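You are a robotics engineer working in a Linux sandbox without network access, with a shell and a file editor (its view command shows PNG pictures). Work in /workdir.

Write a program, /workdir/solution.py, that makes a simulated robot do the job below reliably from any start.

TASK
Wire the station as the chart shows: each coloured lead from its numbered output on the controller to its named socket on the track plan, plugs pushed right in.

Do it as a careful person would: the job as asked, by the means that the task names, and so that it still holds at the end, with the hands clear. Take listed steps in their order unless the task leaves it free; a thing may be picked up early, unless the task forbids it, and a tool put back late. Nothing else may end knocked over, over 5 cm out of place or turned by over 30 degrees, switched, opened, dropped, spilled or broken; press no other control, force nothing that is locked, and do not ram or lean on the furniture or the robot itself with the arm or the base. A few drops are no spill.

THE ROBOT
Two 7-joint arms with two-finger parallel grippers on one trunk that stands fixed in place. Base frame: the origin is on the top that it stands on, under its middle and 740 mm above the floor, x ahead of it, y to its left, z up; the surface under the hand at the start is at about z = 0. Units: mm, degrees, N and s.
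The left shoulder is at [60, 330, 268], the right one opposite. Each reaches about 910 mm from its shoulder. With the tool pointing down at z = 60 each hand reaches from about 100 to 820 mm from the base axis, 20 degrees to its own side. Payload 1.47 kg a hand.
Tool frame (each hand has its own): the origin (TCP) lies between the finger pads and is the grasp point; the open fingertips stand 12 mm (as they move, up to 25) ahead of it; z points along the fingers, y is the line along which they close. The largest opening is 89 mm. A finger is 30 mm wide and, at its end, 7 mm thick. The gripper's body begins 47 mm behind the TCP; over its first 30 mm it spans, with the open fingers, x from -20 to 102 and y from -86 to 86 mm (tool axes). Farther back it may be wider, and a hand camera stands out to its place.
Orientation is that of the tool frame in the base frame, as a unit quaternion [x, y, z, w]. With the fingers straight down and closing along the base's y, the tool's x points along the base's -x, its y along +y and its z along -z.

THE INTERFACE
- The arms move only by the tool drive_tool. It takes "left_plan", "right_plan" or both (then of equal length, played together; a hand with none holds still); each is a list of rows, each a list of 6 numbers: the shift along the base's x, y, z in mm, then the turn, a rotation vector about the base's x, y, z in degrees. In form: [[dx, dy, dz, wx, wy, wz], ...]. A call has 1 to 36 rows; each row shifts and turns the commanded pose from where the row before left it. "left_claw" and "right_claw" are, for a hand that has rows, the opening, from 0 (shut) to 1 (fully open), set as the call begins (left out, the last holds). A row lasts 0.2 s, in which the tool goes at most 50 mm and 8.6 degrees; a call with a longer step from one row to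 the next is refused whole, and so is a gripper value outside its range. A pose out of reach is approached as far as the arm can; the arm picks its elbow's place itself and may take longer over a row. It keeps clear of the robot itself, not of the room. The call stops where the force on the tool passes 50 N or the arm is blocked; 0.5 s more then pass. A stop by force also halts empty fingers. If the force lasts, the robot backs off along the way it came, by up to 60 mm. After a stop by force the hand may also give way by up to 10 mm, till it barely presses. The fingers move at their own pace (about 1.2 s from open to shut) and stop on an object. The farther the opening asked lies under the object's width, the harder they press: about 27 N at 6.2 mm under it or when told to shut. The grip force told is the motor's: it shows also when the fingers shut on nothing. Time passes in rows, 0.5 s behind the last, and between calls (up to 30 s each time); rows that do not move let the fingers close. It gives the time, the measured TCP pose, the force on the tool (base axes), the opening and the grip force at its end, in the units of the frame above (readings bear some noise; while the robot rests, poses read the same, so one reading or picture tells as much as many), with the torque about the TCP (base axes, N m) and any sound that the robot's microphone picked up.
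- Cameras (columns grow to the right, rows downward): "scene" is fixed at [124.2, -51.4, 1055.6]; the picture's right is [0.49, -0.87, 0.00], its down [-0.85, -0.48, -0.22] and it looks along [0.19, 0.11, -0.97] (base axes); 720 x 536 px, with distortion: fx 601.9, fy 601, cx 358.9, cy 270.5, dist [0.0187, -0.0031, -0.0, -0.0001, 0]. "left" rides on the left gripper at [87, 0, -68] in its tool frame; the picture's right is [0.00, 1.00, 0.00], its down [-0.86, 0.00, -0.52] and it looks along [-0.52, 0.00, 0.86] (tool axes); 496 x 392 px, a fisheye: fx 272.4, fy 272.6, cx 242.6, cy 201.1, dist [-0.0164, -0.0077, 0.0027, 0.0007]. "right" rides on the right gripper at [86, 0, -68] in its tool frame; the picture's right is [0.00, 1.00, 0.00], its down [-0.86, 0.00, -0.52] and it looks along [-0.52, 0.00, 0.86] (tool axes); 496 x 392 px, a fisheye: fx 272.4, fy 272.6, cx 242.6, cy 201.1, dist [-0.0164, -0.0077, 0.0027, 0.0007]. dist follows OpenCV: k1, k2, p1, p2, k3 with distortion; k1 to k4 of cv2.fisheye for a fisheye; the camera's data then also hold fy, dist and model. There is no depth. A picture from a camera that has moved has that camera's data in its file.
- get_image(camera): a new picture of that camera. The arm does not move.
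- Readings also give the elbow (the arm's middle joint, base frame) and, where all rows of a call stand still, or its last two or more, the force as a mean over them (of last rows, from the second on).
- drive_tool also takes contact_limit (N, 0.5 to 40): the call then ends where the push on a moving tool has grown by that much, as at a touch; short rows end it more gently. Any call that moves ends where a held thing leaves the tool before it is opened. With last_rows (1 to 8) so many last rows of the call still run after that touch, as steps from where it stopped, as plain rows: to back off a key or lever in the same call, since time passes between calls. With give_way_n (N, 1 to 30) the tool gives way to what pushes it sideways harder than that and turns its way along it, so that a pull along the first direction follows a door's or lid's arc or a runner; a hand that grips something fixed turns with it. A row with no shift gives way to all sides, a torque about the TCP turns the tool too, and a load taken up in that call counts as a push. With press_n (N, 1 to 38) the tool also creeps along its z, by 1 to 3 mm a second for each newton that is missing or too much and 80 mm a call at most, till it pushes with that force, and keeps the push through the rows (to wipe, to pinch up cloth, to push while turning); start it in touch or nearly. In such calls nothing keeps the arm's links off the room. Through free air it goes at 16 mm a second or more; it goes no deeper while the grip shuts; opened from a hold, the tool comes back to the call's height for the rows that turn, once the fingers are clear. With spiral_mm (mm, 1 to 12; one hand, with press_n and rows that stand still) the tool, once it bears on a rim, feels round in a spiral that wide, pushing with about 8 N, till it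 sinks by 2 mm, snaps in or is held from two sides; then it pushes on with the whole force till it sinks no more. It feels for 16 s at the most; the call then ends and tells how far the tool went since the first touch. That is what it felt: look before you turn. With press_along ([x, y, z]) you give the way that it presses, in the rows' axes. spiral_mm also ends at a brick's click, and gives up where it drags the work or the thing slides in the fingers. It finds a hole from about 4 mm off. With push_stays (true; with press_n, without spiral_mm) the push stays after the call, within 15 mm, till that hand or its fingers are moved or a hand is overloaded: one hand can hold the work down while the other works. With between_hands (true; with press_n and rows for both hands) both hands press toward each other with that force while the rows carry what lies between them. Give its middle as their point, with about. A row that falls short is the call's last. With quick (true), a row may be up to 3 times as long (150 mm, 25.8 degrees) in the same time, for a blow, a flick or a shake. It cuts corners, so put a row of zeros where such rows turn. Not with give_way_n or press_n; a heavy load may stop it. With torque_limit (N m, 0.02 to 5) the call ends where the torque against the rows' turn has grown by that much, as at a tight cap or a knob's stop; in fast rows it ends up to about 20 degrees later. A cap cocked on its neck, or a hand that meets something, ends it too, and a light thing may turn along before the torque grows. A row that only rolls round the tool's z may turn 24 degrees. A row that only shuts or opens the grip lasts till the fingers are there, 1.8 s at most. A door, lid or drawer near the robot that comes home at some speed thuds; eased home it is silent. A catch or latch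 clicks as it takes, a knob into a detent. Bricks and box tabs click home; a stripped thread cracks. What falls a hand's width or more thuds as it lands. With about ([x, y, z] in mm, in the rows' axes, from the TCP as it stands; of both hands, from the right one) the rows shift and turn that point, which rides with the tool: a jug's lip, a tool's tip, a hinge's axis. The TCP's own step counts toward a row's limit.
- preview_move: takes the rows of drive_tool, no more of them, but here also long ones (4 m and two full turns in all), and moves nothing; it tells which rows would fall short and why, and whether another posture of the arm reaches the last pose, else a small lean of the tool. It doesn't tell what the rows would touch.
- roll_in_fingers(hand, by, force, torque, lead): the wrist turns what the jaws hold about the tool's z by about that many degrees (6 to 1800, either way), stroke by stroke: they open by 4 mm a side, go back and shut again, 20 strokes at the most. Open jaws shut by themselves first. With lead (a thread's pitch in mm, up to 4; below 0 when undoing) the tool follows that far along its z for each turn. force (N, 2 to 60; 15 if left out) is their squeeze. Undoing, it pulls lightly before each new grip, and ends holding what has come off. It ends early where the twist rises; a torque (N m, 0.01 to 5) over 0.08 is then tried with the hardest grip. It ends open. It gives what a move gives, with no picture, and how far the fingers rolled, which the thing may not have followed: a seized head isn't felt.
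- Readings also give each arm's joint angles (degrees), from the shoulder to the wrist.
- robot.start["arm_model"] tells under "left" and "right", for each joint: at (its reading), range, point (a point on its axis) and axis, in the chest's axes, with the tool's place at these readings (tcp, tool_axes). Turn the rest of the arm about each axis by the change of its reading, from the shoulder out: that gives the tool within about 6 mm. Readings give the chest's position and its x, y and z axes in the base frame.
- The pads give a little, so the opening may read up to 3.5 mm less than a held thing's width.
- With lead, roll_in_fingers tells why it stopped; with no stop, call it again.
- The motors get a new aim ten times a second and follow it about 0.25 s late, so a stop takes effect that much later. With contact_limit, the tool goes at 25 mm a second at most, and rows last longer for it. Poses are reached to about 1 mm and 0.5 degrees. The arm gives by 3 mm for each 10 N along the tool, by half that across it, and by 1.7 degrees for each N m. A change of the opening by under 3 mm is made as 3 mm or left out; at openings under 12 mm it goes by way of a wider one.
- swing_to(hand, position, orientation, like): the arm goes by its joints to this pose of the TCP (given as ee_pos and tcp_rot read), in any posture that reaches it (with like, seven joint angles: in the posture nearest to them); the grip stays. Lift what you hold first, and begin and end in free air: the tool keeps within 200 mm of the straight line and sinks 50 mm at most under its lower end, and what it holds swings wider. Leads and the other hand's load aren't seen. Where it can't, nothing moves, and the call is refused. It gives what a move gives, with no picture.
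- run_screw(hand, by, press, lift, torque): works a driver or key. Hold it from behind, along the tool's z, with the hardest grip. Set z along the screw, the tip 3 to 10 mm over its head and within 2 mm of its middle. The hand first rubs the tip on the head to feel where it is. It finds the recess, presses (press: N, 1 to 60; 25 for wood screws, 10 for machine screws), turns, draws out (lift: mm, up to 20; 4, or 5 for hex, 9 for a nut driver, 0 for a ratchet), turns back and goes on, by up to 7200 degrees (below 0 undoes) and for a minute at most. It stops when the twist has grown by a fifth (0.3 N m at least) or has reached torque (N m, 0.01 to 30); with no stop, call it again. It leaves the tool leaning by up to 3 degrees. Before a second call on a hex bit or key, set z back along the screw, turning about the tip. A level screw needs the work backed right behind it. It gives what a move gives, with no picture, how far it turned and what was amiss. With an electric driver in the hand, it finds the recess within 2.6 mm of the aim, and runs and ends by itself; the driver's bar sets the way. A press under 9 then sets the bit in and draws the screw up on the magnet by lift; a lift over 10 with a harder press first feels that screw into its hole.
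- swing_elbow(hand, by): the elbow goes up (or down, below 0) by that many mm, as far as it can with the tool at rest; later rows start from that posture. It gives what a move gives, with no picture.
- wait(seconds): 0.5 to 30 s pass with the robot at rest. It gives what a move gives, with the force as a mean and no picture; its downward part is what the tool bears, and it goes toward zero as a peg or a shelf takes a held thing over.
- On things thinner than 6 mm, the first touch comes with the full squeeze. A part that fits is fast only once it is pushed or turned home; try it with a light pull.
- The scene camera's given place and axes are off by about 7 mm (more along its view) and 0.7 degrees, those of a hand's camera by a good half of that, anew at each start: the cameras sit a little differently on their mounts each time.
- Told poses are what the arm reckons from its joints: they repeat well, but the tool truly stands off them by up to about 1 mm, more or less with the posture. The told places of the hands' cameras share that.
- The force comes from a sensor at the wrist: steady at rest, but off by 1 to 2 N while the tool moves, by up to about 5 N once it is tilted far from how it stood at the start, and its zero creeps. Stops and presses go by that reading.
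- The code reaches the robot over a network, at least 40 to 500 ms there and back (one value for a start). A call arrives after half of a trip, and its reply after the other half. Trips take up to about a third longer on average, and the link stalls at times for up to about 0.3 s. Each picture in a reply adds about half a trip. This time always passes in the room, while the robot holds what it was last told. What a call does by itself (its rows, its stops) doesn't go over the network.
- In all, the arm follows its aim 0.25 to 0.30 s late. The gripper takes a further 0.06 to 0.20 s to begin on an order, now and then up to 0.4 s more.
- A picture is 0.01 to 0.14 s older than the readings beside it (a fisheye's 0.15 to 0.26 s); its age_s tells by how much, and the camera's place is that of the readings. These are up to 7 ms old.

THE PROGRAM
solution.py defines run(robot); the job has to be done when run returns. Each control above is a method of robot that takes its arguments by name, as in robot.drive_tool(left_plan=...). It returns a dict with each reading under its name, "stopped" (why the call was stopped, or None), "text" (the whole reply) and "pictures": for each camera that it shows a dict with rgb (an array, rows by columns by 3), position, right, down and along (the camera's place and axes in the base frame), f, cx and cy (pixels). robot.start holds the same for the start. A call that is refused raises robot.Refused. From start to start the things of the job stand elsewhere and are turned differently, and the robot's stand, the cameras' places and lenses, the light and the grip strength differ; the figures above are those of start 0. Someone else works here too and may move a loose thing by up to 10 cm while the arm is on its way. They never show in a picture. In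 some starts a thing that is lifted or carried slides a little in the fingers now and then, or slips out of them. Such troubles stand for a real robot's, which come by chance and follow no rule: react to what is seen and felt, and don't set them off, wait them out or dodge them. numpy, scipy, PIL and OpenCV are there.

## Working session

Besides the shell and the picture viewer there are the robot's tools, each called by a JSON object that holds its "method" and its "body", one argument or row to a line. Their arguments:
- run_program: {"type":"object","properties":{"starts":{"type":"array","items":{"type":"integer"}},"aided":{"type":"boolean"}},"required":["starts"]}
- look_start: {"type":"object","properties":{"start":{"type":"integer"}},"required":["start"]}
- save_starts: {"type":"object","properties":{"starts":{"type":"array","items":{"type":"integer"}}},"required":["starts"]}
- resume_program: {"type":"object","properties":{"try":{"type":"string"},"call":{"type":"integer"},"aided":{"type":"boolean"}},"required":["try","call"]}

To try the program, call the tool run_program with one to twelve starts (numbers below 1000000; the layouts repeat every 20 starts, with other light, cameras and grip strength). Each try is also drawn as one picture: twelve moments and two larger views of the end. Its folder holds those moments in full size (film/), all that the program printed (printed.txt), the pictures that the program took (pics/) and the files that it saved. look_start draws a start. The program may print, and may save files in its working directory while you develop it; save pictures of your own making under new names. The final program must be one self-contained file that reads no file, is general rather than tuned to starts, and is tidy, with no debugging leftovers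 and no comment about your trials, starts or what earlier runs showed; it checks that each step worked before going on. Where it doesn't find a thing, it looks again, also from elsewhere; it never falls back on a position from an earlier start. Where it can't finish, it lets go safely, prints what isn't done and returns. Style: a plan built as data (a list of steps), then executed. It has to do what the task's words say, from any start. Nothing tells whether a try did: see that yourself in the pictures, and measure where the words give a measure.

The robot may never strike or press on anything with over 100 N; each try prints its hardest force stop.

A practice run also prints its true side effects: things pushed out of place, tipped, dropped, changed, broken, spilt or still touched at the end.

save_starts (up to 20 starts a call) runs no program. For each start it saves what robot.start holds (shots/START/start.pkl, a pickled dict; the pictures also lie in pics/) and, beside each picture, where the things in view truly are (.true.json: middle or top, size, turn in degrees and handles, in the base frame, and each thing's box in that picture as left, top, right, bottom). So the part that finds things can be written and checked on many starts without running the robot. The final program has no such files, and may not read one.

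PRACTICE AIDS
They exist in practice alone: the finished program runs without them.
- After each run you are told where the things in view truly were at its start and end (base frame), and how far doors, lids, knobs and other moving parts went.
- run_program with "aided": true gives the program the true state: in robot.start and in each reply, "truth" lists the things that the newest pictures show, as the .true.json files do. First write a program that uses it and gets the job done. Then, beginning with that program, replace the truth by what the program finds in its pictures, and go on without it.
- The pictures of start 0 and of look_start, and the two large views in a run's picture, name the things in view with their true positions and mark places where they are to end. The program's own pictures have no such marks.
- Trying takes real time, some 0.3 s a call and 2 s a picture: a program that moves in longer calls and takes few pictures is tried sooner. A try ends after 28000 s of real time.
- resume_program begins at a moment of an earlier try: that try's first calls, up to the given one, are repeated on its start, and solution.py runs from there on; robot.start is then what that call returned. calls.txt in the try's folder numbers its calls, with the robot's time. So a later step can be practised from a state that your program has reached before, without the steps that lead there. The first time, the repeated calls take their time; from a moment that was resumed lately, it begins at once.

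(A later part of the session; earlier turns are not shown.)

```bash
cd /workdir/dev; wc -l src/*.py; cat build.sh; cat src/10_base.py src/20_plugs.py
```

```text
  277 src/10_base.py
  221 src/20_plugs.py
   69 src/22_chart.py
  157 src/25_room.py
  147 src/30_arm.py
  103 src/35_route.py
  452 src/50_job.py
 1426 total
#!/bin/bash
cd /workdir/dev; cat src/*.py $@ dbg.py > ../solution.py; python3 -m py_compile ../solution.py && wc -l ../solution.py
import copy
import itertools
from collections import Counter
from contextlib import contextmanager, suppress
from dataclasses import dataclass, replace
from functools import partial

import cv2
import numpy as np
from scipy.optimize import least_squares, linear_sum_assignment
from scipy.spatial.transform import Rotation

SIDE = {"left": 1, "right": -1}
UP = np.array([0.0, 0.0, 1.0])

# The equipment, in mm. Station axes: origin at output 4, x toward the track plan, y to the left.
BOARD_TOP, PLAN_TOP, CONTROLLER_TOP = 12.0, 38.0, 48.0
OUTPUTS = {f"output {n}": (0, 42 * (4 - n), CONTROLLER_TOP) for n in range(1, 8)}
PLAN_SOCKETS = {name: (x, y, PLAN_TOP) for name, (x, y) in {
    "LAMPS": (177, 105), "WEST": (113, 85), "LOOP": (153, 5), "MAIN": (113, 0),
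    "YARD": (181, -85), "EAST": (113, -85), "SIGNAL": (139, -135)}.items()}
SOCKETS = {**OUTPUTS, **PLAN_SOCKETS}
BOARD = (-50, -425, 0), (215, 425, BOARD_TOP)
CONTROLLER = (-35, -152, 0), (30, 152, CONTROLLER_TOP)
TRACK_PLAN = (75, -153, 0), (206, 153, PLAN_TOP)
HALF_BODY, HALF_WIDTH, PIN, SLEEVE = 13.0, 6.0, 10.0, 10.0

# The hand, in tool axes.
CAMERA, FINGERTIP, HALF_FINGER = np.array([87.0, 0, -68]), 25.0, 15.0
OPEN_TIPS = np.array([[15, -51.9, 10.1], [15, 51.9, 10.1]])


class Trouble(Exception):
    """A step did not work."""


class Refusal(Trouble):
    """A move was not begun."""


# ---------------------------------------------------------------- geometry

def turn(axis, degrees):
    """The rotation matrix, or an array of them, about the x, y or z axis."""
    cross = np.cross(np.eye(3), np.eye(3)["xyz".index(axis)])
    angle = np.radians(degrees)[..., None, None]
    return np.eye(3) + np.sin(angle) * cross + (1 - np.cos(angle)) * (cross @ cross)


def unit(vectors):
    return vectors / np.linalg.norm(vectors, axis=-1, keepdims=True)


def wrapped(degrees):
    return (degrees + 180) % 360 - 180


def ramp(values, low, high):
    return np.clip((values - low) / (high - low), 0, 1)


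@dataclass
class Pose:
    """A place with axes, or an array of them."""
    at: np.ndarray
    axes: np.ndarray

    def __getitem__(self, index):
        return Pose(self.at[index], self.axes[index])

    @property
    def yaw(self):
        return np.degrees(np.arctan2(-self.axes[0, 1], self.axes[1, 1]))

    @property
    def stance(self):
        return np.r_[self.at, self.yaw, np.degrees(np.arctan2(self.axes[2, 0], -self.axes[2, 2]))]

    def to_base(self, points):
        origin = self.at if self.at.ndim == 1 else self.at[..., None, :]
        return np.asarray(points, float) @ self.axes.swapaxes(-1, -2) + origin

    def to_local(self, points):
        return (np.asarray(points, float) - self.at) @ self.axes

    def within(self, frame):
        return Pose(frame.to_local(self.at), frame.axes.T @ self.axes)

    def step_to(self, other):
        """Shift and rotation vector (degrees) that lead to the other pose."""
        return np.r_[other.at - self.at, Rotation.from_matrix(other.axes @ self.axes.T).as_rotvec(degrees=True)]

    def stepped(self, step):
        return Pose(self.at + step[:3], Rotation.from_rotvec(step[3:], degrees=True).as_matrix() @ self.axes)


BASE = Pose(np.zeros(3), np.eye(3))


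def tool_pose(stance):
    """A stance is x, y, z, yaw, lean: fingers down, camera toward the robot, then leant (camera up) and yawed."""
    stance = np.asarray(stance, float)
    return Pose(stance[..., :3], turn("z", stance[..., 3]) @ turn("y", 180 + stance[..., 4]))


def stance_with(own_point, at, yaw, lean):
    """The stance that puts a point of the tool at a place."""
    return np.r_[at - tool_pose([0, 0, 0, yaw, lean]).to_base(own_point), yaw, lean]


def raised(stance, by):
    return stance + np.multiply.outer(by, [0, 0, 1, 0, 0])


class View:
    """A picture of a hand's fisheye camera. `mount` corrects its told place and axes, `grey` its colours."""

    def __init__(self, picture, tool, opening, mount, grey=np.ones(3)):
        self.picture, self.tool, self.opening, self.grey = picture, tool, opening, grey
        self.rgb = (picture["rgb"] / grey).astype(np.float32)
        told = np.array([picture["right"], picture["down"], picture["along"]], float).T
        self.camera = Pose(picture["position"] + told @ mount[:3],
                           told @ Rotation.from_rotvec(mount[3:], degrees=True).as_matrix())

    def remounted(self, mount):
        return View(self.picture, self.tool, self.opening, mount, self.grey)

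    def within(self, frame):
        """The same view, with its poses in the axes of a frame."""
        view = copy.copy(self)
        view.camera, view.tool = self.camera.within(frame), self.tool.within(frame)
        return view

    def project(self, points):
        p, k = self.picture, self.picture["dist"]
        q = self.camera.to_local(points)
        off_axis = np.hypot(q[..., 0], q[..., 1]) + 1e-9
        angle = np.arctan2(off_axis, q[..., 2])
        scale = angle * np.polyval([k[3], k[2], k[1], k[0], 1], angle ** 2) / off_axis
        return np.stack([p["f"] * q[..., 0] * scale + p["cx"], p["fy"] * q[..., 1] * scale + p["cy"]], -1)

    def scale(self, point):
        """Pixels to the mm at a point."""
        return self.picture["f"] / np.linalg.norm(point - self.camera.at)

    def sample(self, image, points, outside=0):
        """An image of this view, read where a grid of points shows."""
        pixels = self.project(points).astype(np.float32)
        return cv2.remap(image, pixels[..., 0], pixels[..., 1], cv2.INTER_LINEAR, borderValue=outside)

    def clear(self, things=()):
        """1 where the picture shows the room; 0 on the hand, in the dark corners and on things (their corners)."""
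        height, width = self.rgb.shape[:2]
        mask = np.zeros((height, width), np.uint8)
        cv2.circle(mask, (width // 2, height // 2), int(0.55 * width), 1, -1)
        mask[-48:] = 0
        gap, tip = self.opening / 2, FINGERTIP - 13 * (self.opening / 89) ** 3
        parts = (((gap - 1, gap + 9, tip + 2), (gap - 1, gap + 15, -20)), ((gap - 1, gap + 22, -12), (gap + 4, gap + 55, -50)))
        fingers = [self.tool.to_base([(x, side * y, z) for inner, outer, z in part for y in (inner, outer) for x in (-16, 17)])
                   for side in (-1, 1) for part in parts]
        for corners in (*fingers, *things):
            cv2.fillConvexPoly(mask, cv2.convexHull(self.project(corners).astype(np.int32)), 0)
        return mask.astype(np.float32)


def box_corners(centre, half_width, half_height):
    return centre + np.array(list(itertools.product((-1, 1), repeat=3))) * [half_width, half_width, half_height]


def level_grid(centre, half_x, half_y, pitch):
    """A level grid of points round a centre, x along its rows and y along its columns."""
    xs, ys = (np.arange(-round(half / pitch), round(half / pitch) + 1) * pitch for half in (half_x, half_y))
    return np.stack(np.broadcast_arrays(xs[:, None], ys[None, :], 0.0), -1) + centre


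def surface_height(points):
    """The height of what is under points (station axes)."""
    return np.max([high[2] * ((points[..., :2] > low[:2]) & (points[..., :2] < high[:2])).all(-1)
                   for low, high in (BOARD, CONTROLLER, TRACK_PLAN)], 0)


# ---------------------------------------------------------------- finding the station

def socket_likeness(view, grid, pitch, on_plan):
    """How much each grid point looks like a socket: a dark disc on the plan, a rimmed hole on the controller."""
    reach = 11.5 if on_plan else 6.5
    radius = np.linalg.norm(level_grid(np.zeros(3), reach, reach, pitch), axis=-1)
    rim, outside = (0.2, 1.0) if on_plan else (1.0, 0.4)
    top = view.sample(view.rgb.mean(2), grid)
    scores = []
    for hole in (0.0, 0.9):  # the metal in a socket may catch the light
        pattern = np.select([radius < 2.7, radius < 4.0, radius < 8.3], [hole, rim, 0.1 if on_plan else outside], outside)
        pattern = cv2.GaussianBlur(pattern.astype(np.float32), (0, 0), 0.6 / pitch)
        scores.append(cv2.matchTemplate(top, pattern, cv2.TM_CCOEFF_NORMED))
    score = np.pad(np.maximum(*scores), radius.shape[0] // 2)
    return score * cv2.erode(view.sample(view.clear(), grid), np.ones(radius.shape, np.uint8))


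def peaks(score, least, apart):
    """Row and column of each local maximum, the best first."""
    found = np.argwhere((score >= cv2.dilate(score, np.ones((apart, apart), np.uint8))) & (score > least))
    return found[np.argsort(-score[tuple(found.T)])]


def find_station(view):
    """The station's rough pose from the pattern of the plan's sockets, or None."""
    grid = level_grid(np.r_[view.camera.at[:2], PLAN_TOP], 320, 380, 1.0)
    discs = grid[tuple(peaks(socket_likeness(view, grid, 1.0, True), 0.6, 15)[:30].T)]
    pattern = np.array(list(PLAN_SOCKETS.values()), float)
    best, best_count = None, 4.5
    for (a, b), (p, q) in itertools.product(itertools.combinations(pattern, 2), itertools.permutations(discs, 2)):
        span = np.linalg.norm(b - a)
        if span > 150 and abs(np.linalg.norm(q - p) - span) < 0.04 * span:
            axes = turn("z", np.degrees(np.arctan2((q - p)[1], (q - p)[0]) - np.arctan2((b - a)[1], (b - a)[0])))
            station = Pose((p + q - axes @ (a + b)) / 2, axes)
            misses = np.linalg.norm(station.to_base(pattern)[:, None] - discs, axis=2).min(1)
            count = np.clip(1 - (misses / 8) ** 2, 0, 1).sum()
            if count > best_count:
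                best, best_count = station, count
    return best


def spot_socket(view, place, on_plan, within):
    """The middle of the socket that shows near a place, or None."""
    grid = level_grid(place, within + 12, within + 12, 0.25)
    score = socket_likeness(view, grid, 0.25, on_plan)
    score[np.linalg.norm(grid - place, axis=-1) > within] = 0
    best = np.unravel_index(score.argmax(), score.shape)
    return grid[best] if score[best] > 0.65 else None


def spot_fingertips(views):
    """The pixels of the outer corners of the two open fingertips, which stand dark against a changing ground."""
    shades = [np.minimum(shade, 0.75 * np.median(shade)) for shade in (view.rgb.mean(2) for view in views)]
    round_tip = level_grid(np.zeros(3), 17, 17, 0.2)[..., [2, 0, 1]]
    pattern = cv2.GaussianBlur(np.float32(np.sign(level_grid(np.zeros(3), 5, 5, 0.2)[..., :2].max(-1))), (0, 0), 2)
    view, pixels = views[0], []
    for tip in OPEN_TIPS:
        grid = view.tool.to_base(tip + round_tip * np.sign(tip))
        score = sum(cv2.matchTemplate(view.sample(shade, grid), pattern, cv2.TM_CCOEFF_NORMED) for shade in shades)
        score = np.pad(score, len(pattern) // 2)
        pixels.append(view.project(grid[np.unravel_index(score.argmax(), score.shape)]))
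    return np.array(pixels)


def calibrate(views, station):
    """Fit the camera's mount and the station's pose to the fingertips and the sockets in several views."""
    mount, tips = np.zeros(6), spot_fingertips(views)
    for within in (12, 3):
        sights = []
        for view in views:
            spotted = {name: spot_socket(view.remounted(mount), station.to_base(place), name in PLAN_SOCKETS, within)
                       for name, place in SOCKETS.items()}
            spotted = {name: view.remounted(mount).project(at) for name, at in spotted.items() if at is not None}
            if spotted:
                sights.append((view, [SOCKETS[name] for name in spotted], np.array(list(spotted.values()))))

        def moved(values):
            return station.stepped(np.r_[values[6:9], 0, 0, values[9]])

        def misses(values):
            sways = values[10:].reshape(-1, 6) * np.repeat([0.5, 0.1], 3)  # each told pose is a little off
            pixels = [view.remounted(values[:6] + sway).project(moved(values).to_base(places)) - seen
                      for (view, places, seen), sway in zip(sights, sways)]
            pixels.append(views[0].remounted(values[:6]).project(views[0].tool.to_base(OPEN_TIPS)) - tips)
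            return np.r_[np.vstack(pixels).ravel(), values[:3] / 8, values[3:6] / 2, moved(values).at[2], values[10:] * 0.3]

        if sum(len(places) for _, places, _ in sights) < 20:
            raise Trouble("too few sockets show")
        fit = least_squares(misses, np.r_[mount, np.zeros(4 + 6 * len(sights))], loss="soft_l1", f_scale=within / 6)
        mount, station = fit.x[:6], moved(fit.x)
    tip_misses = views[0].remounted(mount).project(views[0].tool.to_base(OPEN_TIPS)) - tips
    if np.percentile(np.abs(fit.fun), 80) > 0.8 or np.abs(tip_misses).max() > 1.5 or abs(station.at[2]) > 1.5:
        raise Trouble("the sockets do not match the station's drawing")
    return mount, station


# ---------------------------------------------------------------- finding plugs

# Hue in degrees, and the saturations from which a pixel begins to count and fully counts.
TINTS = {"red": (3, 0.25, 0.50), "orange": (22, 0.56, 0.72), "yellow": (47, 0.40, 0.65), "green": (123, 0.15, 0.36),
         "blue": (221, 0.27, 0.46), "purple": (269, 0.16, 0.36)}
COLOURS = (*TINTS, "white")


@dataclass(eq=False)
class Plug:
    """The middle of a plug's body, its yaw (0 with the pin toward the robot) and how steeply the pin points down."""
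    centre: np.ndarray
    yaw: float
    pitch: float = 0.0
    score: float = 0.0

    @property
    def frame(self):
        """x runs along the pin, y is level."""
        return tool_pose([*self.centre, self.yaw, -self.pitch])

    def along(self, distance):
        return self.centre + np.multiply.outer(distance, self.frame.axes[:, 0])

    def changed(self, by):
        """The plug after a change of x, y, z, yaw and pitch."""
        return Plug(self.centre + by[:3], self.yaw + by[3], self.pitch + by[4], self.score)

    def to_base(self, frame):
        return Plug(frame.to_base(self.centre), self.yaw + frame.yaw, self.pitch, self.score)


def board_grey(view, station):
    """The colour of the grey board in a view."""
    spots = station.to_base(level_grid(np.array([85, 0, BOARD_TOP]), 120, 400, 5))
    bare = (np.abs(station.to_local(spots)[..., 1]) > 185) & (view.sample(view.clear(), spots) > 0.99)
    return np.median(view.sample(view.rgb, spots)[bare], 0) * view.grey if bare.sum() > 200 else view.grey


def colour_likeness(rgb, colour):
    """0 to 1 for each pixel of a picture whose grey board reads 1."""
    rgb = cv2.GaussianBlur(rgb, (0, 0), 0.7)
    hue, saturation, value = cv2.split(cv2.cvtColor(rgb, cv2.COLOR_RGB2HSV))
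    if colour == "white":  # paler than the track plan; brighter, or else a little warmer, than glare and metal
        ground = np.clip(cv2.morphologyEx(value, cv2.MORPH_OPEN, np.ones((45, 45), np.uint8)), 0.35, 0.7)
        warmth = rgb @ np.float32([1, 1, -2]) / (value + 0.01) + 0.1 * ramp(value, 1.55, 1.9)
        return ramp(warmth, 0.02, 0.10) * ramp(saturation, 0.19, 0.155) * ramp(value / ground, 1.15, 1.5)
    wanted, low, high = TINTS[colour]
    spread = 9 if wanted < 60 else 20
    off = np.abs(wrapped(hue - wanted))
    return ramp(saturation, low, high) * ramp(off, 1.6 * spread, 0.8 * spread) * ramp(value, 0.12, 0.25)


def visible(view, points):
    """Whether points (station axes) show in a view, hidden neither by the fingers nor by the two boxes."""
    sight = points[:, None] + unit(view.camera.at - points)[:, None] * np.arange(5, 80, 6)[:, None]
    return (view.sample(view.clear(), points[None])[0] > 0.9) & (sight[..., 2] > surface_height(sight)).all(1)


def thick_spots(view, likeness, near, reach):
    """Points on the lines of sight to whatever has a colour and is thicker than a cord."""
    grid = level_grid(np.r_[near[:2], 25], reach, reach, 1.5)
    thick = cv2.morphologyEx(view.sample(likeness, grid), cv2.MORPH_OPEN, cv2.getStructuringElement(cv2.MORPH_ELLIPSE, (5, 5)))
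    spots = cv2.GaussianBlur(thick, (0, 0), 4) - cv2.GaussianBlur(thick, (0, 0), 10)
    return grid[tuple(peaks(spots, 0.1, 11)[:12].T)]


# Places along and beside a plug, with weights that add up to 1 where just the plug and its sleeve have the colour.
PROBES = np.array([(ahead, aside, weight / (len(aheads) * len(asides))) for aheads, asides, weight in (
    ((-10, -5, 0, 5, 10), (-4, 0, 4), 0.75), ((-17, -21, -25), (0,), 0.25), ((-12, -4, 4, 12), (-11, 11), -0.5),
    ((-22, 22), (-7, 7), -0.35), ((21, 25), (-2, 2), -0.25)) for ahead in aheads for aside in asides])


def guess_plug(views, likenesses, view, spot):
    """The plug that best explains a spot of one view in all of them. One that lies flat is preferred."""
    heights = np.arange(6.0, 111, 2)
    centres = view.camera.at + np.outer((heights - view.camera.at[2]) / (spot - view.camera.at)[2], spot - view.camera.at)
    lifts = heights - surface_height(centres) - HALF_WIDTH
    possible = (lifts > -1) & visible(view, centres)
    if not possible.any():
        return Plug(spot, 0.0)
    centres, lifts = centres[possible], lifts[possible]
    pitches, yaws = (grid.ravel() for grid in np.meshgrid([-25, 0, 25, 50, 75], np.arange(0, 360, 15)))
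    axes = tool_pose(np.c_[np.zeros((len(yaws), 3)), yaws, -pitches]).axes[..., 0]
    total, count = 0, 0
    for other, likeness in zip(views, likenesses):
        aside = unit(np.cross(axes, (centres - other.camera.at)[:, None]))
        points = centres[:, None, None] + PROBES[:, :1] * axes[:, None] + PROBES[:, 1:2] * aside[:, :, None]
        scores = other.sample(likeness, points.reshape(-1, len(PROBES), 3)) @ PROBES[:, 2]
        shows = visible(other, centres)[:, None]
        total, count = total + shows * scores.reshape(len(centres), -1), count + shows
    scores = total / count - 0.05 * (lifts[:, None] > 1) - 0.05 * (pitches != 0) - 0.1 * (count < len(views))
    height, direction = np.unravel_index(scores.argmax(), scores.shape)
    return Plug(centres[height], yaws[direction], pitches[direction], scores.max())


def pixels_round(view, ends, radius):
    """Column and row of the clear pixels that show what lies within a radius of the line between two points."""
    mask = np.zeros(view.rgb.shape[:2], np.uint8)
    cv2.line(mask, *view.project(ends).round().astype(int).tolist(), 1, int(2 * radius * view.scale(ends.mean(0))))
    return np.argwhere(mask * view.clear())[:, ::-1]


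def drawn(view, plug, pixels, blur):
    """How much of each pixel the coloured part of a plug covers, with blurred edges."""
    depth = np.full(len(pixels), -np.inf)
    for rings in (((HALF_BODY - 0.3, 5.7), (0.3 - HALF_BODY, 5.7)), ((-HALF_BODY, 3.4), (-HALF_BODY - SLEEVE - 6, 1.4))):
        corners = [(ahead, y, z) for ahead, half in rings for y in (-half, half) for z in (-half, half)]
        corners = view.project(plug.frame.to_base(corners))
        hull = corners[cv2.convexHull(corners.astype(np.float32), returnPoints=False)[:, 0]]
        edges = np.roll(hull, -1, 0) - hull
        inward = np.c_[-edges[:, 1], edges[:, 0]] / np.linalg.norm(edges, axis=1)[:, None]
        depth = np.maximum(depth, (pixels @ inward.T - (hull * inward).sum(1)).min(1))
    return 0.5 + 0.5 * np.tanh(depth / (2 * blur))


def overlap(expected, seen):
    return np.minimum(expected, seen).sum() / (np.maximum(expected, seen).sum() + 20)


def fit_plug(views, colour, guess, freedom):
    """Fit a plug's outline to views. `freedom` lists the changes by which it may well differ from the guess."""
    def moved(amounts):
        return guess.changed(amounts @ freedom)

    amounts = np.zeros(len(freedom))
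    likenesses = [colour_likeness(view.rgb, colour) for view in views]
    for margin, blur in ((9, 2.0), (3.5, 0.0)):
        plug, patches = moved(amounts), []
        for view, likeness in zip(views, likenesses):
            scale = view.scale(plug.centre)
            pixels = pixels_round(view, plug.along([HALF_BODY - 4, -HALF_BODY]), HALF_WIDTH + 1 + margin)
            seen = cv2.GaussianBlur(likeness, (0, 0), blur * scale + 0.3)[pixels[:, 1], pixels[:, 0]]
            patches.append((view, pixels, seen, scale))

        def misses(values):
            return np.concatenate([(drawn(view, moved(values), pixels, 0.5 + 0.6 * blur * scale) - seen) / scale
                                   for view, pixels, seen, scale in patches] + [values])

        amounts = least_squares(lambda values: misses(values - 1), amounts + 1, diff_step=0.01, max_nfev=25).x - 1
    plug = moved(amounts)
    return replace(plug, score=min(overlap(drawn(view, plug, pixels, 0.5), seen) for view, pixels, seen, _ in patches))


SLIDING, TUMBLING = np.diag([15.0, 15, 8, 30, 20])[[0, 1, 3]], np.diag([15.0, 15, 8, 30, 20])


def settled(plug):
    """A fitted plug, corrected by what the surface or the socket that bears it allows."""
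    for socket in SOCKETS.values():
        if plug.pitch > 65 and np.linalg.norm(plug.centre[:2] - socket[:2]) < 5:
            return replace(plug, centre=np.r_[socket[:2], plug.centre[2]], pitch=90.0)
    flat = surface_height(plug.centre) + HALF_WIDTH
    pitch = max(plug.pitch, -np.degrees(np.arcsin(ramp(plug.centre[2] - flat, 0, HALF_BODY))))
    pitch -= np.clip(pitch, -1.5, 1.5)
    height = flat + HALF_BODY * abs(np.sin(np.radians(pitch)))
    if abs(plug.pitch) > 20 or plug.centre[2] > height + 2.5:
        return plug
    return replace(plug, centre=np.r_[plug.centre[:2], height], pitch=pitch)


def find_plugs(views, colour, near, reach, count, known):
    """The likeliest loose plugs of a colour round a point. `known` lists the corners of things to be overlooked."""
    likenesses = [colour_likeness(view.rgb, colour) * view.clear(known) for view in views]
    guesses = [guess_plug(views, likenesses, view, spot)
               for view, likeness in zip(views, likenesses) for spot in thick_spots(view, likeness, near, reach)]
    found, taken = [], []
    for guess in sorted(guesses, key=lambda guess: -guess.score):
        if len(found) == count or guess.score < 0.45:
            break
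        showing = [view for view in views if visible(view, guess.centre[None])[0]]
        if all(np.linalg.norm(guess.centre - place) > 14 for place in taken):
            plug = fit_plug(showing, colour, guess, TUMBLING if len(showing) > 1 else SLIDING)
            note("  plug?", colour, len(showing), plug.centre.round(1), "yaw %.1f pitch %.1f  %.2f %.2f" % (plug.yaw, plug.pitch, guess.score, plug.score))
            taken.append(guess.centre)
            if plug.score > 0.55:
                found.append(replace(settled(plug), score=(plug.score + guess.score) / 2))
    return found


def seated_plug(socket, yaw=0.0):
    return Plug(np.array(SOCKETS[socket]) + HALF_BODY * UP, yaw, 90.0)


def colour_evidence(view):
    """For each colour a picture: 1 on that colour, -1 on the ground, 0 where other cords or the hand hide both."""
    likenesses = {colour: colour_likeness(view.rgb, colour) for colour in COLOURS}
    evidence = {}
    for colour, own in likenesses.items():
        others = cv2.dilate(np.max([likenesses[other] for other in COLOURS if other != colour], 0), np.ones((3, 3)))
        if colour == "white":  # a standing white plug can be told only from dark ground
            own = np.maximum(ramp(view.rgb.max(2), 0.5, 0.85), others)
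        evidence[colour] = np.float32((own - (1 - own) * (1 - others)) * view.clear())
    return evidence


def outline_fits(view, evidence, plug):
    """How well a standing plug's outline fits, from 6 mm lower to 14 higher (rows) and 4 to either side, in half mm."""
    across = np.array([UP, unit(np.cross(UP, view.camera.at - plug.centre)), np.zeros(3)])
    grid = plug.centre + level_grid(np.zeros(3), 25, 12, 0.5) @ across
    shape = np.float32(drawn(view, plug, view.project(grid).reshape(-1, 2), 0.1).reshape(grid.shape[:2]))
    outline = shape - cv2.GaussianBlur(shape, (0, 0), 4)
    seen = view.sample(evidence, plug.centre + level_grid(np.array([4, 0, 0]), 35, 16, 0.5) @ across)
    return cv2.matchTemplate(seen, outline, cv2.TM_CCORR) / np.abs(outline).sum()


def standing_heights(views, plugs):
    """How far over its seat each plug (by colour and socket) shows in low views; infinite if it does not show."""
    heights = np.arange(-2, 9.1, 0.5)
    fits = {key: [0 * heights] for key in plugs}
    for view in views:
        evidence = colour_evidence(view)
        found = {key: outline_fits(view, evidence[key[0]], plug) for key, plug in plugs.items()
                 if np.linalg.norm(view.camera.at - plug.centre) < 330 and unit(view.camera.at - plug.centre)[2] < 0.8}
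        for key, fit in found.items():
            common = sum(found.values())[4:23, 2:-2]  # what all plugs share is the view's own error
            row, column = np.unravel_index(common.argmax(), common.shape)
            fits[key].append(fit[row:row + len(heights), column:column + 5].max(1))
    note("  fits", {key[1]: "%.2f" % np.max(fit) for key, fit in fits.items()})
    return {key: heights[sum(fit).argmax()] if np.max(fit) > 0.08 else np.inf for key, fit in fits.items()}
```

```bash
cd /workdir/dev; cat src/50_job.py
```

```text
# ---------------------------------------------------------------- the job

SEARCH_PLACES = [Plug(np.array([x, y, BOARD_TOP]), 0.0) for x, y in (
    (50, 0), (40, 200), (40, -200), (40, 380), (40, -380), (150, 200), (150, -200), (-110, 170), (-110, -170))]
ELSEWHERE = np.array([(0, 0, 0), (-30, 25, 15), (20, -30, 0), (-25, -25, 30)])
LOW_VIEWPOINTS = [(x, side * y, -side * yaw) for x, y, yaw in ((150, 270, 90), (20, 250, 65), (-90, 130, 35), (-110, 40, 0))
                  for side in (1, -1)]
HOPS = ((0, 0), (-2.5, 0), (-0.5, 2.3), (-0.5, -2.3), (2.5, 0), (-5, 0), (5, 0), (-3, 2.3), (-3, -2.3))
# A cord hangs as its plugs are turned. Near these yaws the slack stays off the other sockets.
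TIDY_YAWS = {**dict.fromkeys(OUTPUTS, 15),
             "LAMPS": -45, "WEST": -45, "LOOP": -90, "MAIN": -10, "YARD": -75, "EAST": -60, "SIGNAL": 45}
FIRM_PUSH = 25
PROUD_HEIGHT = 2.0
SNAP_HEIGHT = 5.0  # a plug that stands higher over its seat snaps when it is pushed home
CORD_REACH = 275.0
DETOUR_COST = 2.0


class Job:
    """What is known of the station, and the steps of wiring it. Plugs are kept in station axes."""

    def __init__(self, robot):
        self.arms = [Arm(robot, hand) for hand in SIDE]
        self.doubt = (-85, 85)  # how far to either side the station may stand from where the arms take it to be
        self.wiring = {}
        self.loose = {colour: [] for colour in COLOURS}
        self.seated = {colour: {} for colour in COLOURS}
        self.proud = {}  # by colour and socket, how high each plug shows that does not look right in
        self.pressed = Counter()  # by socket, how often its plug was felt in place and pushed again
        self.attempt = 0
        self.tried = Counter()

    # ---- moving about

    def obstacles(self, arm, but=None, parked=False):
        blocks = [row for aside in self.doubt for row in furniture(arm.station.stepped(np.r_[0, aside, np.zeros(4)]))]
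        for colour in COLOURS:
            blocks += [plug_block(plug.to_base(arm.station))
                       for plug in [*self.loose[colour], *self.seated[colour].values()] if plug is not but]
        for other in self.arms:
            if other is not arm:
                blocks += other.blocks(PARKED if parked else other.joints)
        return blocks

    def cords(self, arm, but=None):
        return [cord_block(plug.to_base(arm.station))
                for plugs in self.seated.values() for plug in plugs.values() if plug is not but]

    def airspace(self, arm):
        """The obstacles of a travelling hand, which also stays over the cords."""
        return self.obstacles(arm) + self.cords(arm) + [block(arm.station, (-60, -460, 0), (230, 460, 105))]

    def park(self, arm):
        if np.abs(arm.joints - PARKED).max() > 10:
            arm.travel(PARKED, self.airspace(arm))

    def make_way(self, arm):
        for other in self.arms:
            if other is not arm:
                self.park(other)

    def look_from(self, arm, at, yaws, lean):
        """A view with the camera near a point (station axes), at the most comfortable of some yaws."""
        self.make_way(arm)
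        blocks, choices = self.airspace(arm), []
        for shift in np.roll(ELSEWHERE, -self.attempt, 0):
            for yaw in yaws:
                stance = stance_with(CAMERA, arm.station.to_base(at + shift), arm.station.yaw + yaw, lean)
                if hand_crowding(tool_pose(stance), arm.opening, blocks) < 1:
                    choices += zip(*arm.postures(stance, blocks, 1))
            if choices:
                with suppress(Refusal):
                    arm.travel(min(choices, key=lambda choice: choice[1])[0], blocks)
                    return arm.look()
        raise Trouble(f"the {arm.hand} camera cannot get to its viewpoint")

    def look_down(self, arm, x, y, z):
        at = (np.clip(x, -110, 160), y, z)
        return self.look_from(arm, at, arm.side * np.array([0, 30, 60, 90]), 15).within(arm.station)

    # ---- looking

    def locate_station(self, arm):
        """Find the station, and learn how the camera sits on its mount and how it renders colours."""
        side = arm.side
        if arm.opening < 88:
            arm.grip(89)
        views = [self.look_from(arm, (110, side * 60 - 30, 400), [side * 10], 15)]
        station = find_station(views[0])
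        if station is None:
            raise Trouble("the station is not in view")
        for other in self.arms if len(self.doubt) > 1 else [arm]:
            other.station = station
        self.doubt = (0,)
        for x, y, z, yaw, lean in ((70, 40, 270, 70, 10), (80, 130, 250, -15, 35), (-20, -130, 250, 20, -15)):
            views.append(self.look_from(arm, (x, side * y, z), [side * yaw], lean))
        arm.mount, arm.station = calibrate(views, station)
        arm.grey = board_grey(views[0].remounted(arm.mount), arm.station)
        note("station", arm.station.at.round(1), "%.2f" % arm.station.yaw, arm.mount.round(2))

    def lookalikes(self, arm, colour):
        """What has a lead's colour but is no loose plug: its seated end, and the white feet of the arms."""
        feet = [box_corners(arm.station.to_local(other.chain.points[0] * [1, 1, 0.1]), 60, 30) for other in self.arms]
        return feet + [box_corners(plug.centre + 4 * UP, 9, 19) for plug in self.seated[colour].values()]

    def locate_leads(self, arm):
        """Find the plugs on an arm's side of the board."""
        near = np.array([30, arm.side * 300, 260])
        views = [self.look_from(arm, near, [arm.side * 30], 15).within(arm.station)]
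        for colour in COLOURS:
            found = self.loose[colour] + find_plugs(views, colour, near, 170, 2, self.lookalikes(arm, colour))
            best = sorted(found, key=lambda plug: -plug.score)[:2]
            self.loose[colour] = sorted(best, key=lambda plug: abs(plug.centre[1]))

    def study_chart(self):
        arm = self.arms[(self.attempt + 1) % 2]
        self.wiring = read_chart(self.look_from(arm, (50, 0, 385), [0], -42), arm.station)

    def plugs_near(self, guess, colour):
        """The loose plugs of a colour round a guess, seen from both of its sides; the nearest first."""
        arm = min(self.arms, key=lambda arm: -arm.side * guess.centre[1])
        spots = sorted(guess.frame.to_base([(0, -65, 0), (0, 65, 0)]), key=lambda spot: arm.side * spot[1])
        views = [self.look_down(arm, x + 10, y, 230) for x, y, _ in spots]
        found = find_plugs(views, colour, guess.centre, 160, 2 - len(self.seated[colour]), self.lookalikes(arm, colour))
        return sorted((plug for plug in found if plug.score > (0.7 if self.attempt < 2 else 0.55)),
                      key=lambda plug: np.linalg.norm(plug.centre - guess.centre))

    def sight(self, colour):
        """A loose plug of a lead, looked for first where one was last."""
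        known = self.loose[colour]
        last = (known + SEARCH_PLACES)[0].centre
        for guess in known + sorted(SEARCH_PLACES, key=lambda place: np.linalg.norm(place.centre - last)):
            found = self.plugs_near(guess, colour)
            if found and (np.linalg.norm((found[0].centre - guess.centre)[:2]) > 45
                          or abs(np.sin(np.radians(found[0].yaw - guess.yaw))) > 0.6):
                guess = found[0]
                found = self.plugs_near(guess, colour)
            if found:
                unseen = [plug for plug in known if np.linalg.norm(plug.centre - guess.centre) > 100]
                self.loose[colour] = (found + unseen)[:2 - len(self.seated[colour])]
                return found[0]
        raise Trouble(f"no loose {colour} plug shows")

    def low_views(self):
        """Views of the boxes from all round, each by the nearer arm that can get there."""
        views = []
        for x, y, yaw in LOW_VIEWPOINTS[::2] + LOW_VIEWPOINTS[1::2]:
            for arm in sorted(self.arms, key=lambda arm: -arm.side * y):
                with suppress(Trouble):
                    views.append(self.look_from(arm, (x, y, 190), [yaw], -30).within(arm.station))
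                    break
        if len(views) < len(LOW_VIEWPOINTS) / 2:
            raise Trouble("too few viewpoints can be reached")
        return views

    def inspect(self):
        """See whether every plug that was pushed in still stands in its socket, and right in."""
        self.proud = {}
        plugs = {(colour, socket): plug for colour in COLOURS for socket, plug in self.seated[colour].items()}
        heights = standing_heights(self.low_views(), plugs)
        note("  seated?", {key[1]: float(height) for key, height in heights.items()})
        for (colour, socket), height in heights.items():
            pressed = self.pressed[socket]
            if height >= PROUD_HEIGHT + 0.5 * (pressed > 1) and (np.isfinite(height) or not pressed):
                self.proud[colour, socket] = height

    # ---- handling a plug

    def best_route(self, plug, goals, slants):
        """The easiest route, shunning what was tried before in this step."""
        found = [replace(route, cost=route.cost + self.tried[arm] / 2 + self.tried[arm, route.slant]) for arm in self.arms
                 for route in routes(arm, plug, goals, slants, self.obstacles(arm, plug, parked=True), self.cords(arm, plug))]
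        note(' | '.join('%s %.2f s%d k%d' % (r.arm.hand[0], r.cost, r.slant, r.skew) for r in sorted(found, key=lambda r: r.cost)[:4]))
        return min(found, key=lambda route: route.cost, default=None)

    def set_out(self, route):
        """Bring the hand over the plug of a route."""
        self.tried.update([route.arm, (route.arm, route.slant)])
        self.make_way(route.arm)
        route.arm.travel(route.posture, self.airspace(route.arm))

    def pick(self, route, colour):
        """From over a loose plug, have a close look, go down and take it; returns how it is held."""
        arm, hold, expected = route.arm, Hold.ideal(route.slant), route.plug.to_base(route.arm.station)
        arm.move(raised(hold.stance_for(replace(expected, yaw=expected.yaw + route.skew)), 55), opening=45, speed=0.5)
        seen = fit_plug([arm.look()], colour, expected, SLIDING)
        note("  close look", (seen.centre - expected.centre).round(1), "%.1f %.2f" % (seen.yaw - expected.yaw, seen.score))
        if seen.score < 0.5 or np.linalg.norm(seen.centre - expected.centre) > 7 or abs(seen.yaw - expected.yaw) > 12:
            raise Trouble(f"the {colour} plug is no longer where it was")
        stance = hold.stance_for(replace(seen, yaw=seen.yaw + route.skew))
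        arm.move(raised(stance, 45), opening=grip_opening(route.skew))
        arm.move(raised(stance, 14), speed=0.2, contact_limit=5)
        arm.settle(raised(stance, 14))
        touched = arm.move(raised(stance, -3), speed=0.04, contact_limit=3.5)
        if arm.pose.at[2] > stance[2] + 5:
            raise Trouble("the fingers met something over the plug")
        corners = arm.station.to_local(arm.pose.to_base([(-HALF_FINGER, 0, FINGERTIP), (HALF_FINGER, 0, FINGERTIP)]))
        higher = (corners[:, 2] - surface_height(route.plug.centre)).min()
        note("  down to", (arm.pose.at - stance[:3]).round(1), "touched" * bool(touched), "%.1f" % higher)
        if touched and abs(higher) < 1.5:  # the surface under the plug is now known by touch
            seen = seen.changed(np.r_[0, 0, higher, 0, 0])
        arm.grip(0)
        if not arm.holds_plug:
            raise Trouble("the fingers did not close on the plug")
        peek(arm)
        return replace(hold, centre=arm.pose.to_local(seen.centre) * [1, 0, 1])

    def carry(self, arm, hold, goals):
        """Bring the held plug over the goal that is easiest to get to; returns the stance that puts it there."""
        start = arm.aim.stance
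        ends = np.array([hold.stance_for(goal.to_base(arm.station)) for goal in goals])
        costs = delivery_costs(arm, arm.joints[None], start, raised(ends, 1.5), self.obstacles(arm), self.cords(arm))[0]
        costs -= [goal.score for goal in goals]
        paths = (carry_path(start, ends[index]) for index in np.argsort(costs)[:6] if np.isfinite(costs[index]))
        path = next((path for path in paths if arm.can_pass([*path, drawn_back(path[-1]), lifted(drawn_back(path[-1]))])), None)
        if path is None:
            raise Trouble("there is no way to carry the plug")
        note("  carry yaw %.0f cost %.2f" % (path[-1][3], costs.min()), "best %.0f" % ends[costs.argmin()][3])
        if arm.move(*path[:-3], speed=0.7, contact_limit=15) or not arm.holds_plug:
            raise Trouble("the plug was lost or held back on its way")
        return path[-1]

    def sighted_seat(self, arm, socket, seat):
        """The stance that seats the held plug, corrected halfway by where the socket shows from over it."""
        place = arm.station.to_base(SOCKETS[socket])
        spotted = spot_socket(arm.look(), place, socket in PLAN_SOCKETS, 4)
        note("  socket", None if spotted is None else ((spotted - place) @ turn("z", seat[3])).round(1))
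        return seat if spotted is None else seat + np.r_[(spotted - place) / 2, 0, 0]

    def push(self, arm, seat, force):
        """Push the held plug down with a force; returns how high over its seat it stays."""
        arm.shift((seat[2] - 22 - arm.aim.at[2]) * UP, 0.03, contact_limit=force)
        note("    push", force, "short %.1f" % (arm.pose.at[2] - seat[2]), ((arm.pose.at - seat[:3]) @ turn("z", seat[3])[:, :2]).round(1), "SNAP" * arm.snapped)
        return arm.pose.at[2] - seat[2]

    def push_home(self, arm, seat):
        """Push the held plug into the socket under it, feeling for the hole in small hops, until it snaps."""
        for hop in HOPS:
            over = raised(seat + np.r_[turn("z", seat[3])[:, :2] @ hop, 0, 0], PIN + 5)
            if arm.move(over, speed=0.15, contact_limit=8) == FELL_SHORT:
                break
            arm.settle(over)
            note("  hop", hop)
            mouth = min(self.push(arm, seat, 3.5), PIN + 1.5)
            self.push(arm, seat, 9)
            entered = arm.snapped or self.push(arm, seat, 16) < mouth - 1.5
            if entered:
                self.push(arm, seat, FIRM_PUSH)
            if arm.snapped:
                return
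            peek(arm)
            arm.shift((over[2] - arm.aim.at[2]) * UP, 0.1)
            if entered or not arm.holds_plug:
                break
        raise Trouble("the plug does not go in")

    def let_go(self, arm):
        """Open the fingers, draw them off the plug and rise."""
        arm.grip(max(arm.opening, RELEASE_OPENING))
        back = drawn_back(arm.aim.stance)
        for goal in (back, back, lifted(back)):
            if np.linalg.norm(goal[:3] - arm.aim.at) > 3:
                arm.shift(goal[:3] - arm.aim.at, 0.2, contact_limit=6)
        peek(arm)

    def resting_places(self, colour):
        """Places beside the boxes, off the other leads and within the cord's reach, where a plug can be laid down."""
        places = [Plug(np.array([x, side * y, BOARD_TOP + HALF_WIDTH]), -side * yaw)
                  for side in (-1, 1) for x in (0, 60) for y in (205, 240, 275) for yaw in (0, 40)]
        places = [place for place in places
                  if all(np.linalg.norm(place.centre - plug.centre) < CORD_REACH for plug in self.seated[colour].values())]
        leads = [plug.along(np.arange(-170, 30, 10)) for plugs in self.loose.values() for plug in plugs]
        free = [place for place in places if all(np.linalg.norm(lead - place.centre, axis=1).min() > 24 for lead in leads)]
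        return free or places

    def lay_down(self, arm, hold, places):
        """Set the held plug down at one of some places or, if it is held back, under where it got to."""
        with suppress(Trouble):
            self.carry(arm, hold, places)
        if arm.holds_plug:
            arm.shift(-hold.plug(arm.pose).centre[2] * UP, 0.1, contact_limit=3.5)

    @contextmanager
    def holding(self, route, colour):
        """Take a plug; afterwards lay it down, unless it has snapped into a socket, and let go."""
        arm = route.arm
        self.set_out(route)
        try:
            hold, arm.snapped = self.pick(route, colour), False
            self.loose[colour].remove(route.plug)
            origin = hold.plug(arm.pose.within(arm.station))
            try:
                yield hold
            except Trouble as trouble:
                note("TROUBLE (holding)", trouble)
                if arm.holds_plug:
                    self.lay_down(arm, hold, [origin] + self.resting_places(colour))
                raise
            finally:
                if not arm.snapped:
                    left = hold.plug(arm.pose.within(arm.station))
                    self.loose[colour].insert(0, Plug(np.r_[left.centre[:2], BOARD_TOP], left.yaw))
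        finally:
            self.let_go(arm)

    def route_to(self, colour, goals):
        """A route that brings a plug of a lead to a goal. One that lies awkwardly is first laid elsewhere."""
        for detours in itertools.count():
            plug = self.sight(colour)
            direct = self.best_route(plug, goals, PLUGGING_SLANTS)
            if direct and direct.cost < DETOUR_COST * (1 + detours + self.attempt):
                return direct
            places = self.resting_places(colour)
            detour = self.best_route(plug, places, LAYING_SLANTS) if detours < 2 else None
            if direct and not (detour and detour.cost + DETOUR_COST < direct.cost):
                return direct
            if detour is None:
                raise Trouble(f"no hand can take the {colour} plug where it lies")
            with self.holding(detour, colour) as hold:
                self.lay_down(detour.arm, hold, places)

    def connect(self, colour, socket):
        """Bring one end of a lead into a socket."""
        note("==", colour, socket)
        if self.attempt in (2, 4):  # the other end may lie better
            self.loose[colour].reverse()
        goals = [replace(seated_plug(socket, TIDY_YAWS[socket] + off), score=-(off / 120) ** 2) for off in range(-180, 180, 15)]
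        route = self.route_to(colour, goals)
        with self.holding(route, colour) as hold:
            arm = route.arm
            seat = self.sighted_seat(arm, socket, self.carry(arm, hold, goals))
            self.push_home(arm, seat)
            self.seated[colour][socket] = seated_plug(socket, seat[3] - arm.station.yaw)

    def comb(self, arm, seat, way):
        """With the open fingers astride a plug, slide their tips forward (1) or back (-1) over the surface."""
        start, end = [seat, seat + np.r_[36 * turn("z", seat[3])[:, 0], 0, 0]][::way]
        postures, reached = arm.chain.follow(arm.joints, [start, end])
        if reached and np.isfinite(arm.posture_cost(postures, self.obstacles(arm))).all():
            note("  comb", way)
            if not arm.move(raised(start, 3), speed=0.15, contact_limit=6):
                self.push(arm, seat, 3)
                arm.shift(0.7 * UP, 0.1)
                arm.shift(end[:3] - start[:3], 0.1, contact_limit=6)
                peek(arm)
                arm.shift(6 * UP, 0.1, contact_limit=6)

    def push_again(self, plug, height, way):
        """Comb any cord out from under a standing plug (1: toward the gap) and push it home; returns whether it snapped."""
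        route = self.best_route(plug, [replace(plug, yaw=plug.yaw + skew) for skew in QUARTER_TURNS], PLUGGING_SLANTS)
        if route is None:
            raise Trouble("no hand can take the plug where it stands")
        arm, yaw = route.arm, plug.yaw + route.skew
        seat = Hold.ideal(route.slant).stance_for(replace(plug, yaw=yaw).to_base(arm.station))
        stance = raised(seat, height)
        self.set_out(route)
        arm.move(lifted(drawn_back(stance)), opening=RELEASE_OPENING)
        try:
            if not arm.move(drawn_back(stance), stance, speed=0.2, contact_limit=6) and height <= SNAP_HEIGHT:
                faces_gap = (abs(wrapped(yaw)) < 90) == (plug.centre[0] < TRACK_PLAN[0][0])
                self.comb(arm, seat, way if faces_gap else -way)
            if arm.move(stance, speed=0.2, contact_limit=6):
                raise Trouble("the fingers met something over the plug")
            arm.settle(stance)
            arm.grip(0)
            peek(arm)
            if not arm.holds_plug:
                raise Trouble("the fingers did not close on the plug")
            arm.snapped = False
            self.push(arm, seat, FIRM_PUSH)
        finally:
            self.let_go(arm)
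        return arm.snapped

    def press(self, colour, socket):
        """Push home a plug that does not look right in. If it may be out and is not felt in place, it counts as loose."""
        note("== press", colour, socket)
        height = self.proud[colour, socket]
        shows = np.isfinite(height)
        try:
            snapped = self.push_again(self.seated[colour][socket], height if shows else 2, (-1) ** self.pressed[socket])
            if shows and height > SNAP_HEIGHT and not snapped:
                raise Trouble("the plug does not go in")
            self.pressed[socket] += 1
        except Trouble as trouble:
            if height <= SNAP_HEIGHT:
                raise
            note("UNSEATED", trouble)
            self.loose[colour].append(self.seated[colour].pop(socket))

    # ---- the plans

    def preparation(self):
        plan = []
        for arm in self.arms:
            plan += [Step(f"find the station with the {arm.hand} camera", partial(self.locate_station, arm)),
                     Step(f"find the leads on the {arm.hand}", partial(self.locate_leads, arm))]
        return plan + [Step("read the chart", self.study_chart)]

    def connections(self):
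        """The steps still to do: the leads that lie nearest first, and of each its nearer socket first."""
        lying = {colour: (plugs + SEARCH_PLACES)[0].centre for colour, plugs in self.loose.items()}
        return [Step(f"plug the {colour} lead into {socket}", partial(self.connect, colour, socket), tries=6)
                for colour in sorted(self.wiring, key=lambda colour: abs(lying[colour][1]))
                for socket in sorted(self.wiring[colour], key=lambda name: np.linalg.norm(SOCKETS[name] - lying[colour]))
                if socket not in self.seated[colour]]

    def inspection(self):
        return [Step("inspect the plugs", self.inspect)]

    def pressings(self):
        return [Step(f"push the {colour} plug right into {socket}", partial(self.press, colour, socket))
                for colour, socket in self.proud]

    def ending(self):
        return [Step(f"bring the {arm.hand} hand clear", partial(self.park, arm)) for arm in reversed(self.arms)]

    def execute(self, plan):
        """Do the steps of a plan, each until it works or its tries are spent; returns those that are not done."""
        undone = []
        for step in plan:
            self.tried.clear()
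            for self.attempt in range(step.tries):
                try:
                    step.action()
                    break
                except Trouble as trouble:
                    note("TROUBLE", trouble)
            else:
                undone.append(step)
        return undone


@dataclass
class Step:
    purpose: str
    action: object
    tries: int = 4


def run(robot):
    job = Job(robot)
    undone = job.execute(job.preparation())
    if not undone:
        for _ in range(5):
            job.execute(job.pressings())
            job.execute(job.connections())
            undone = job.execute(job.inspection()) + job.pressings() + job.connections()
            if not undone:
                break
    undone += job.execute(job.ending())
    print("\n".join(f"Not done: {step.purpose}" for step in undone) or "The station is wired.")
```

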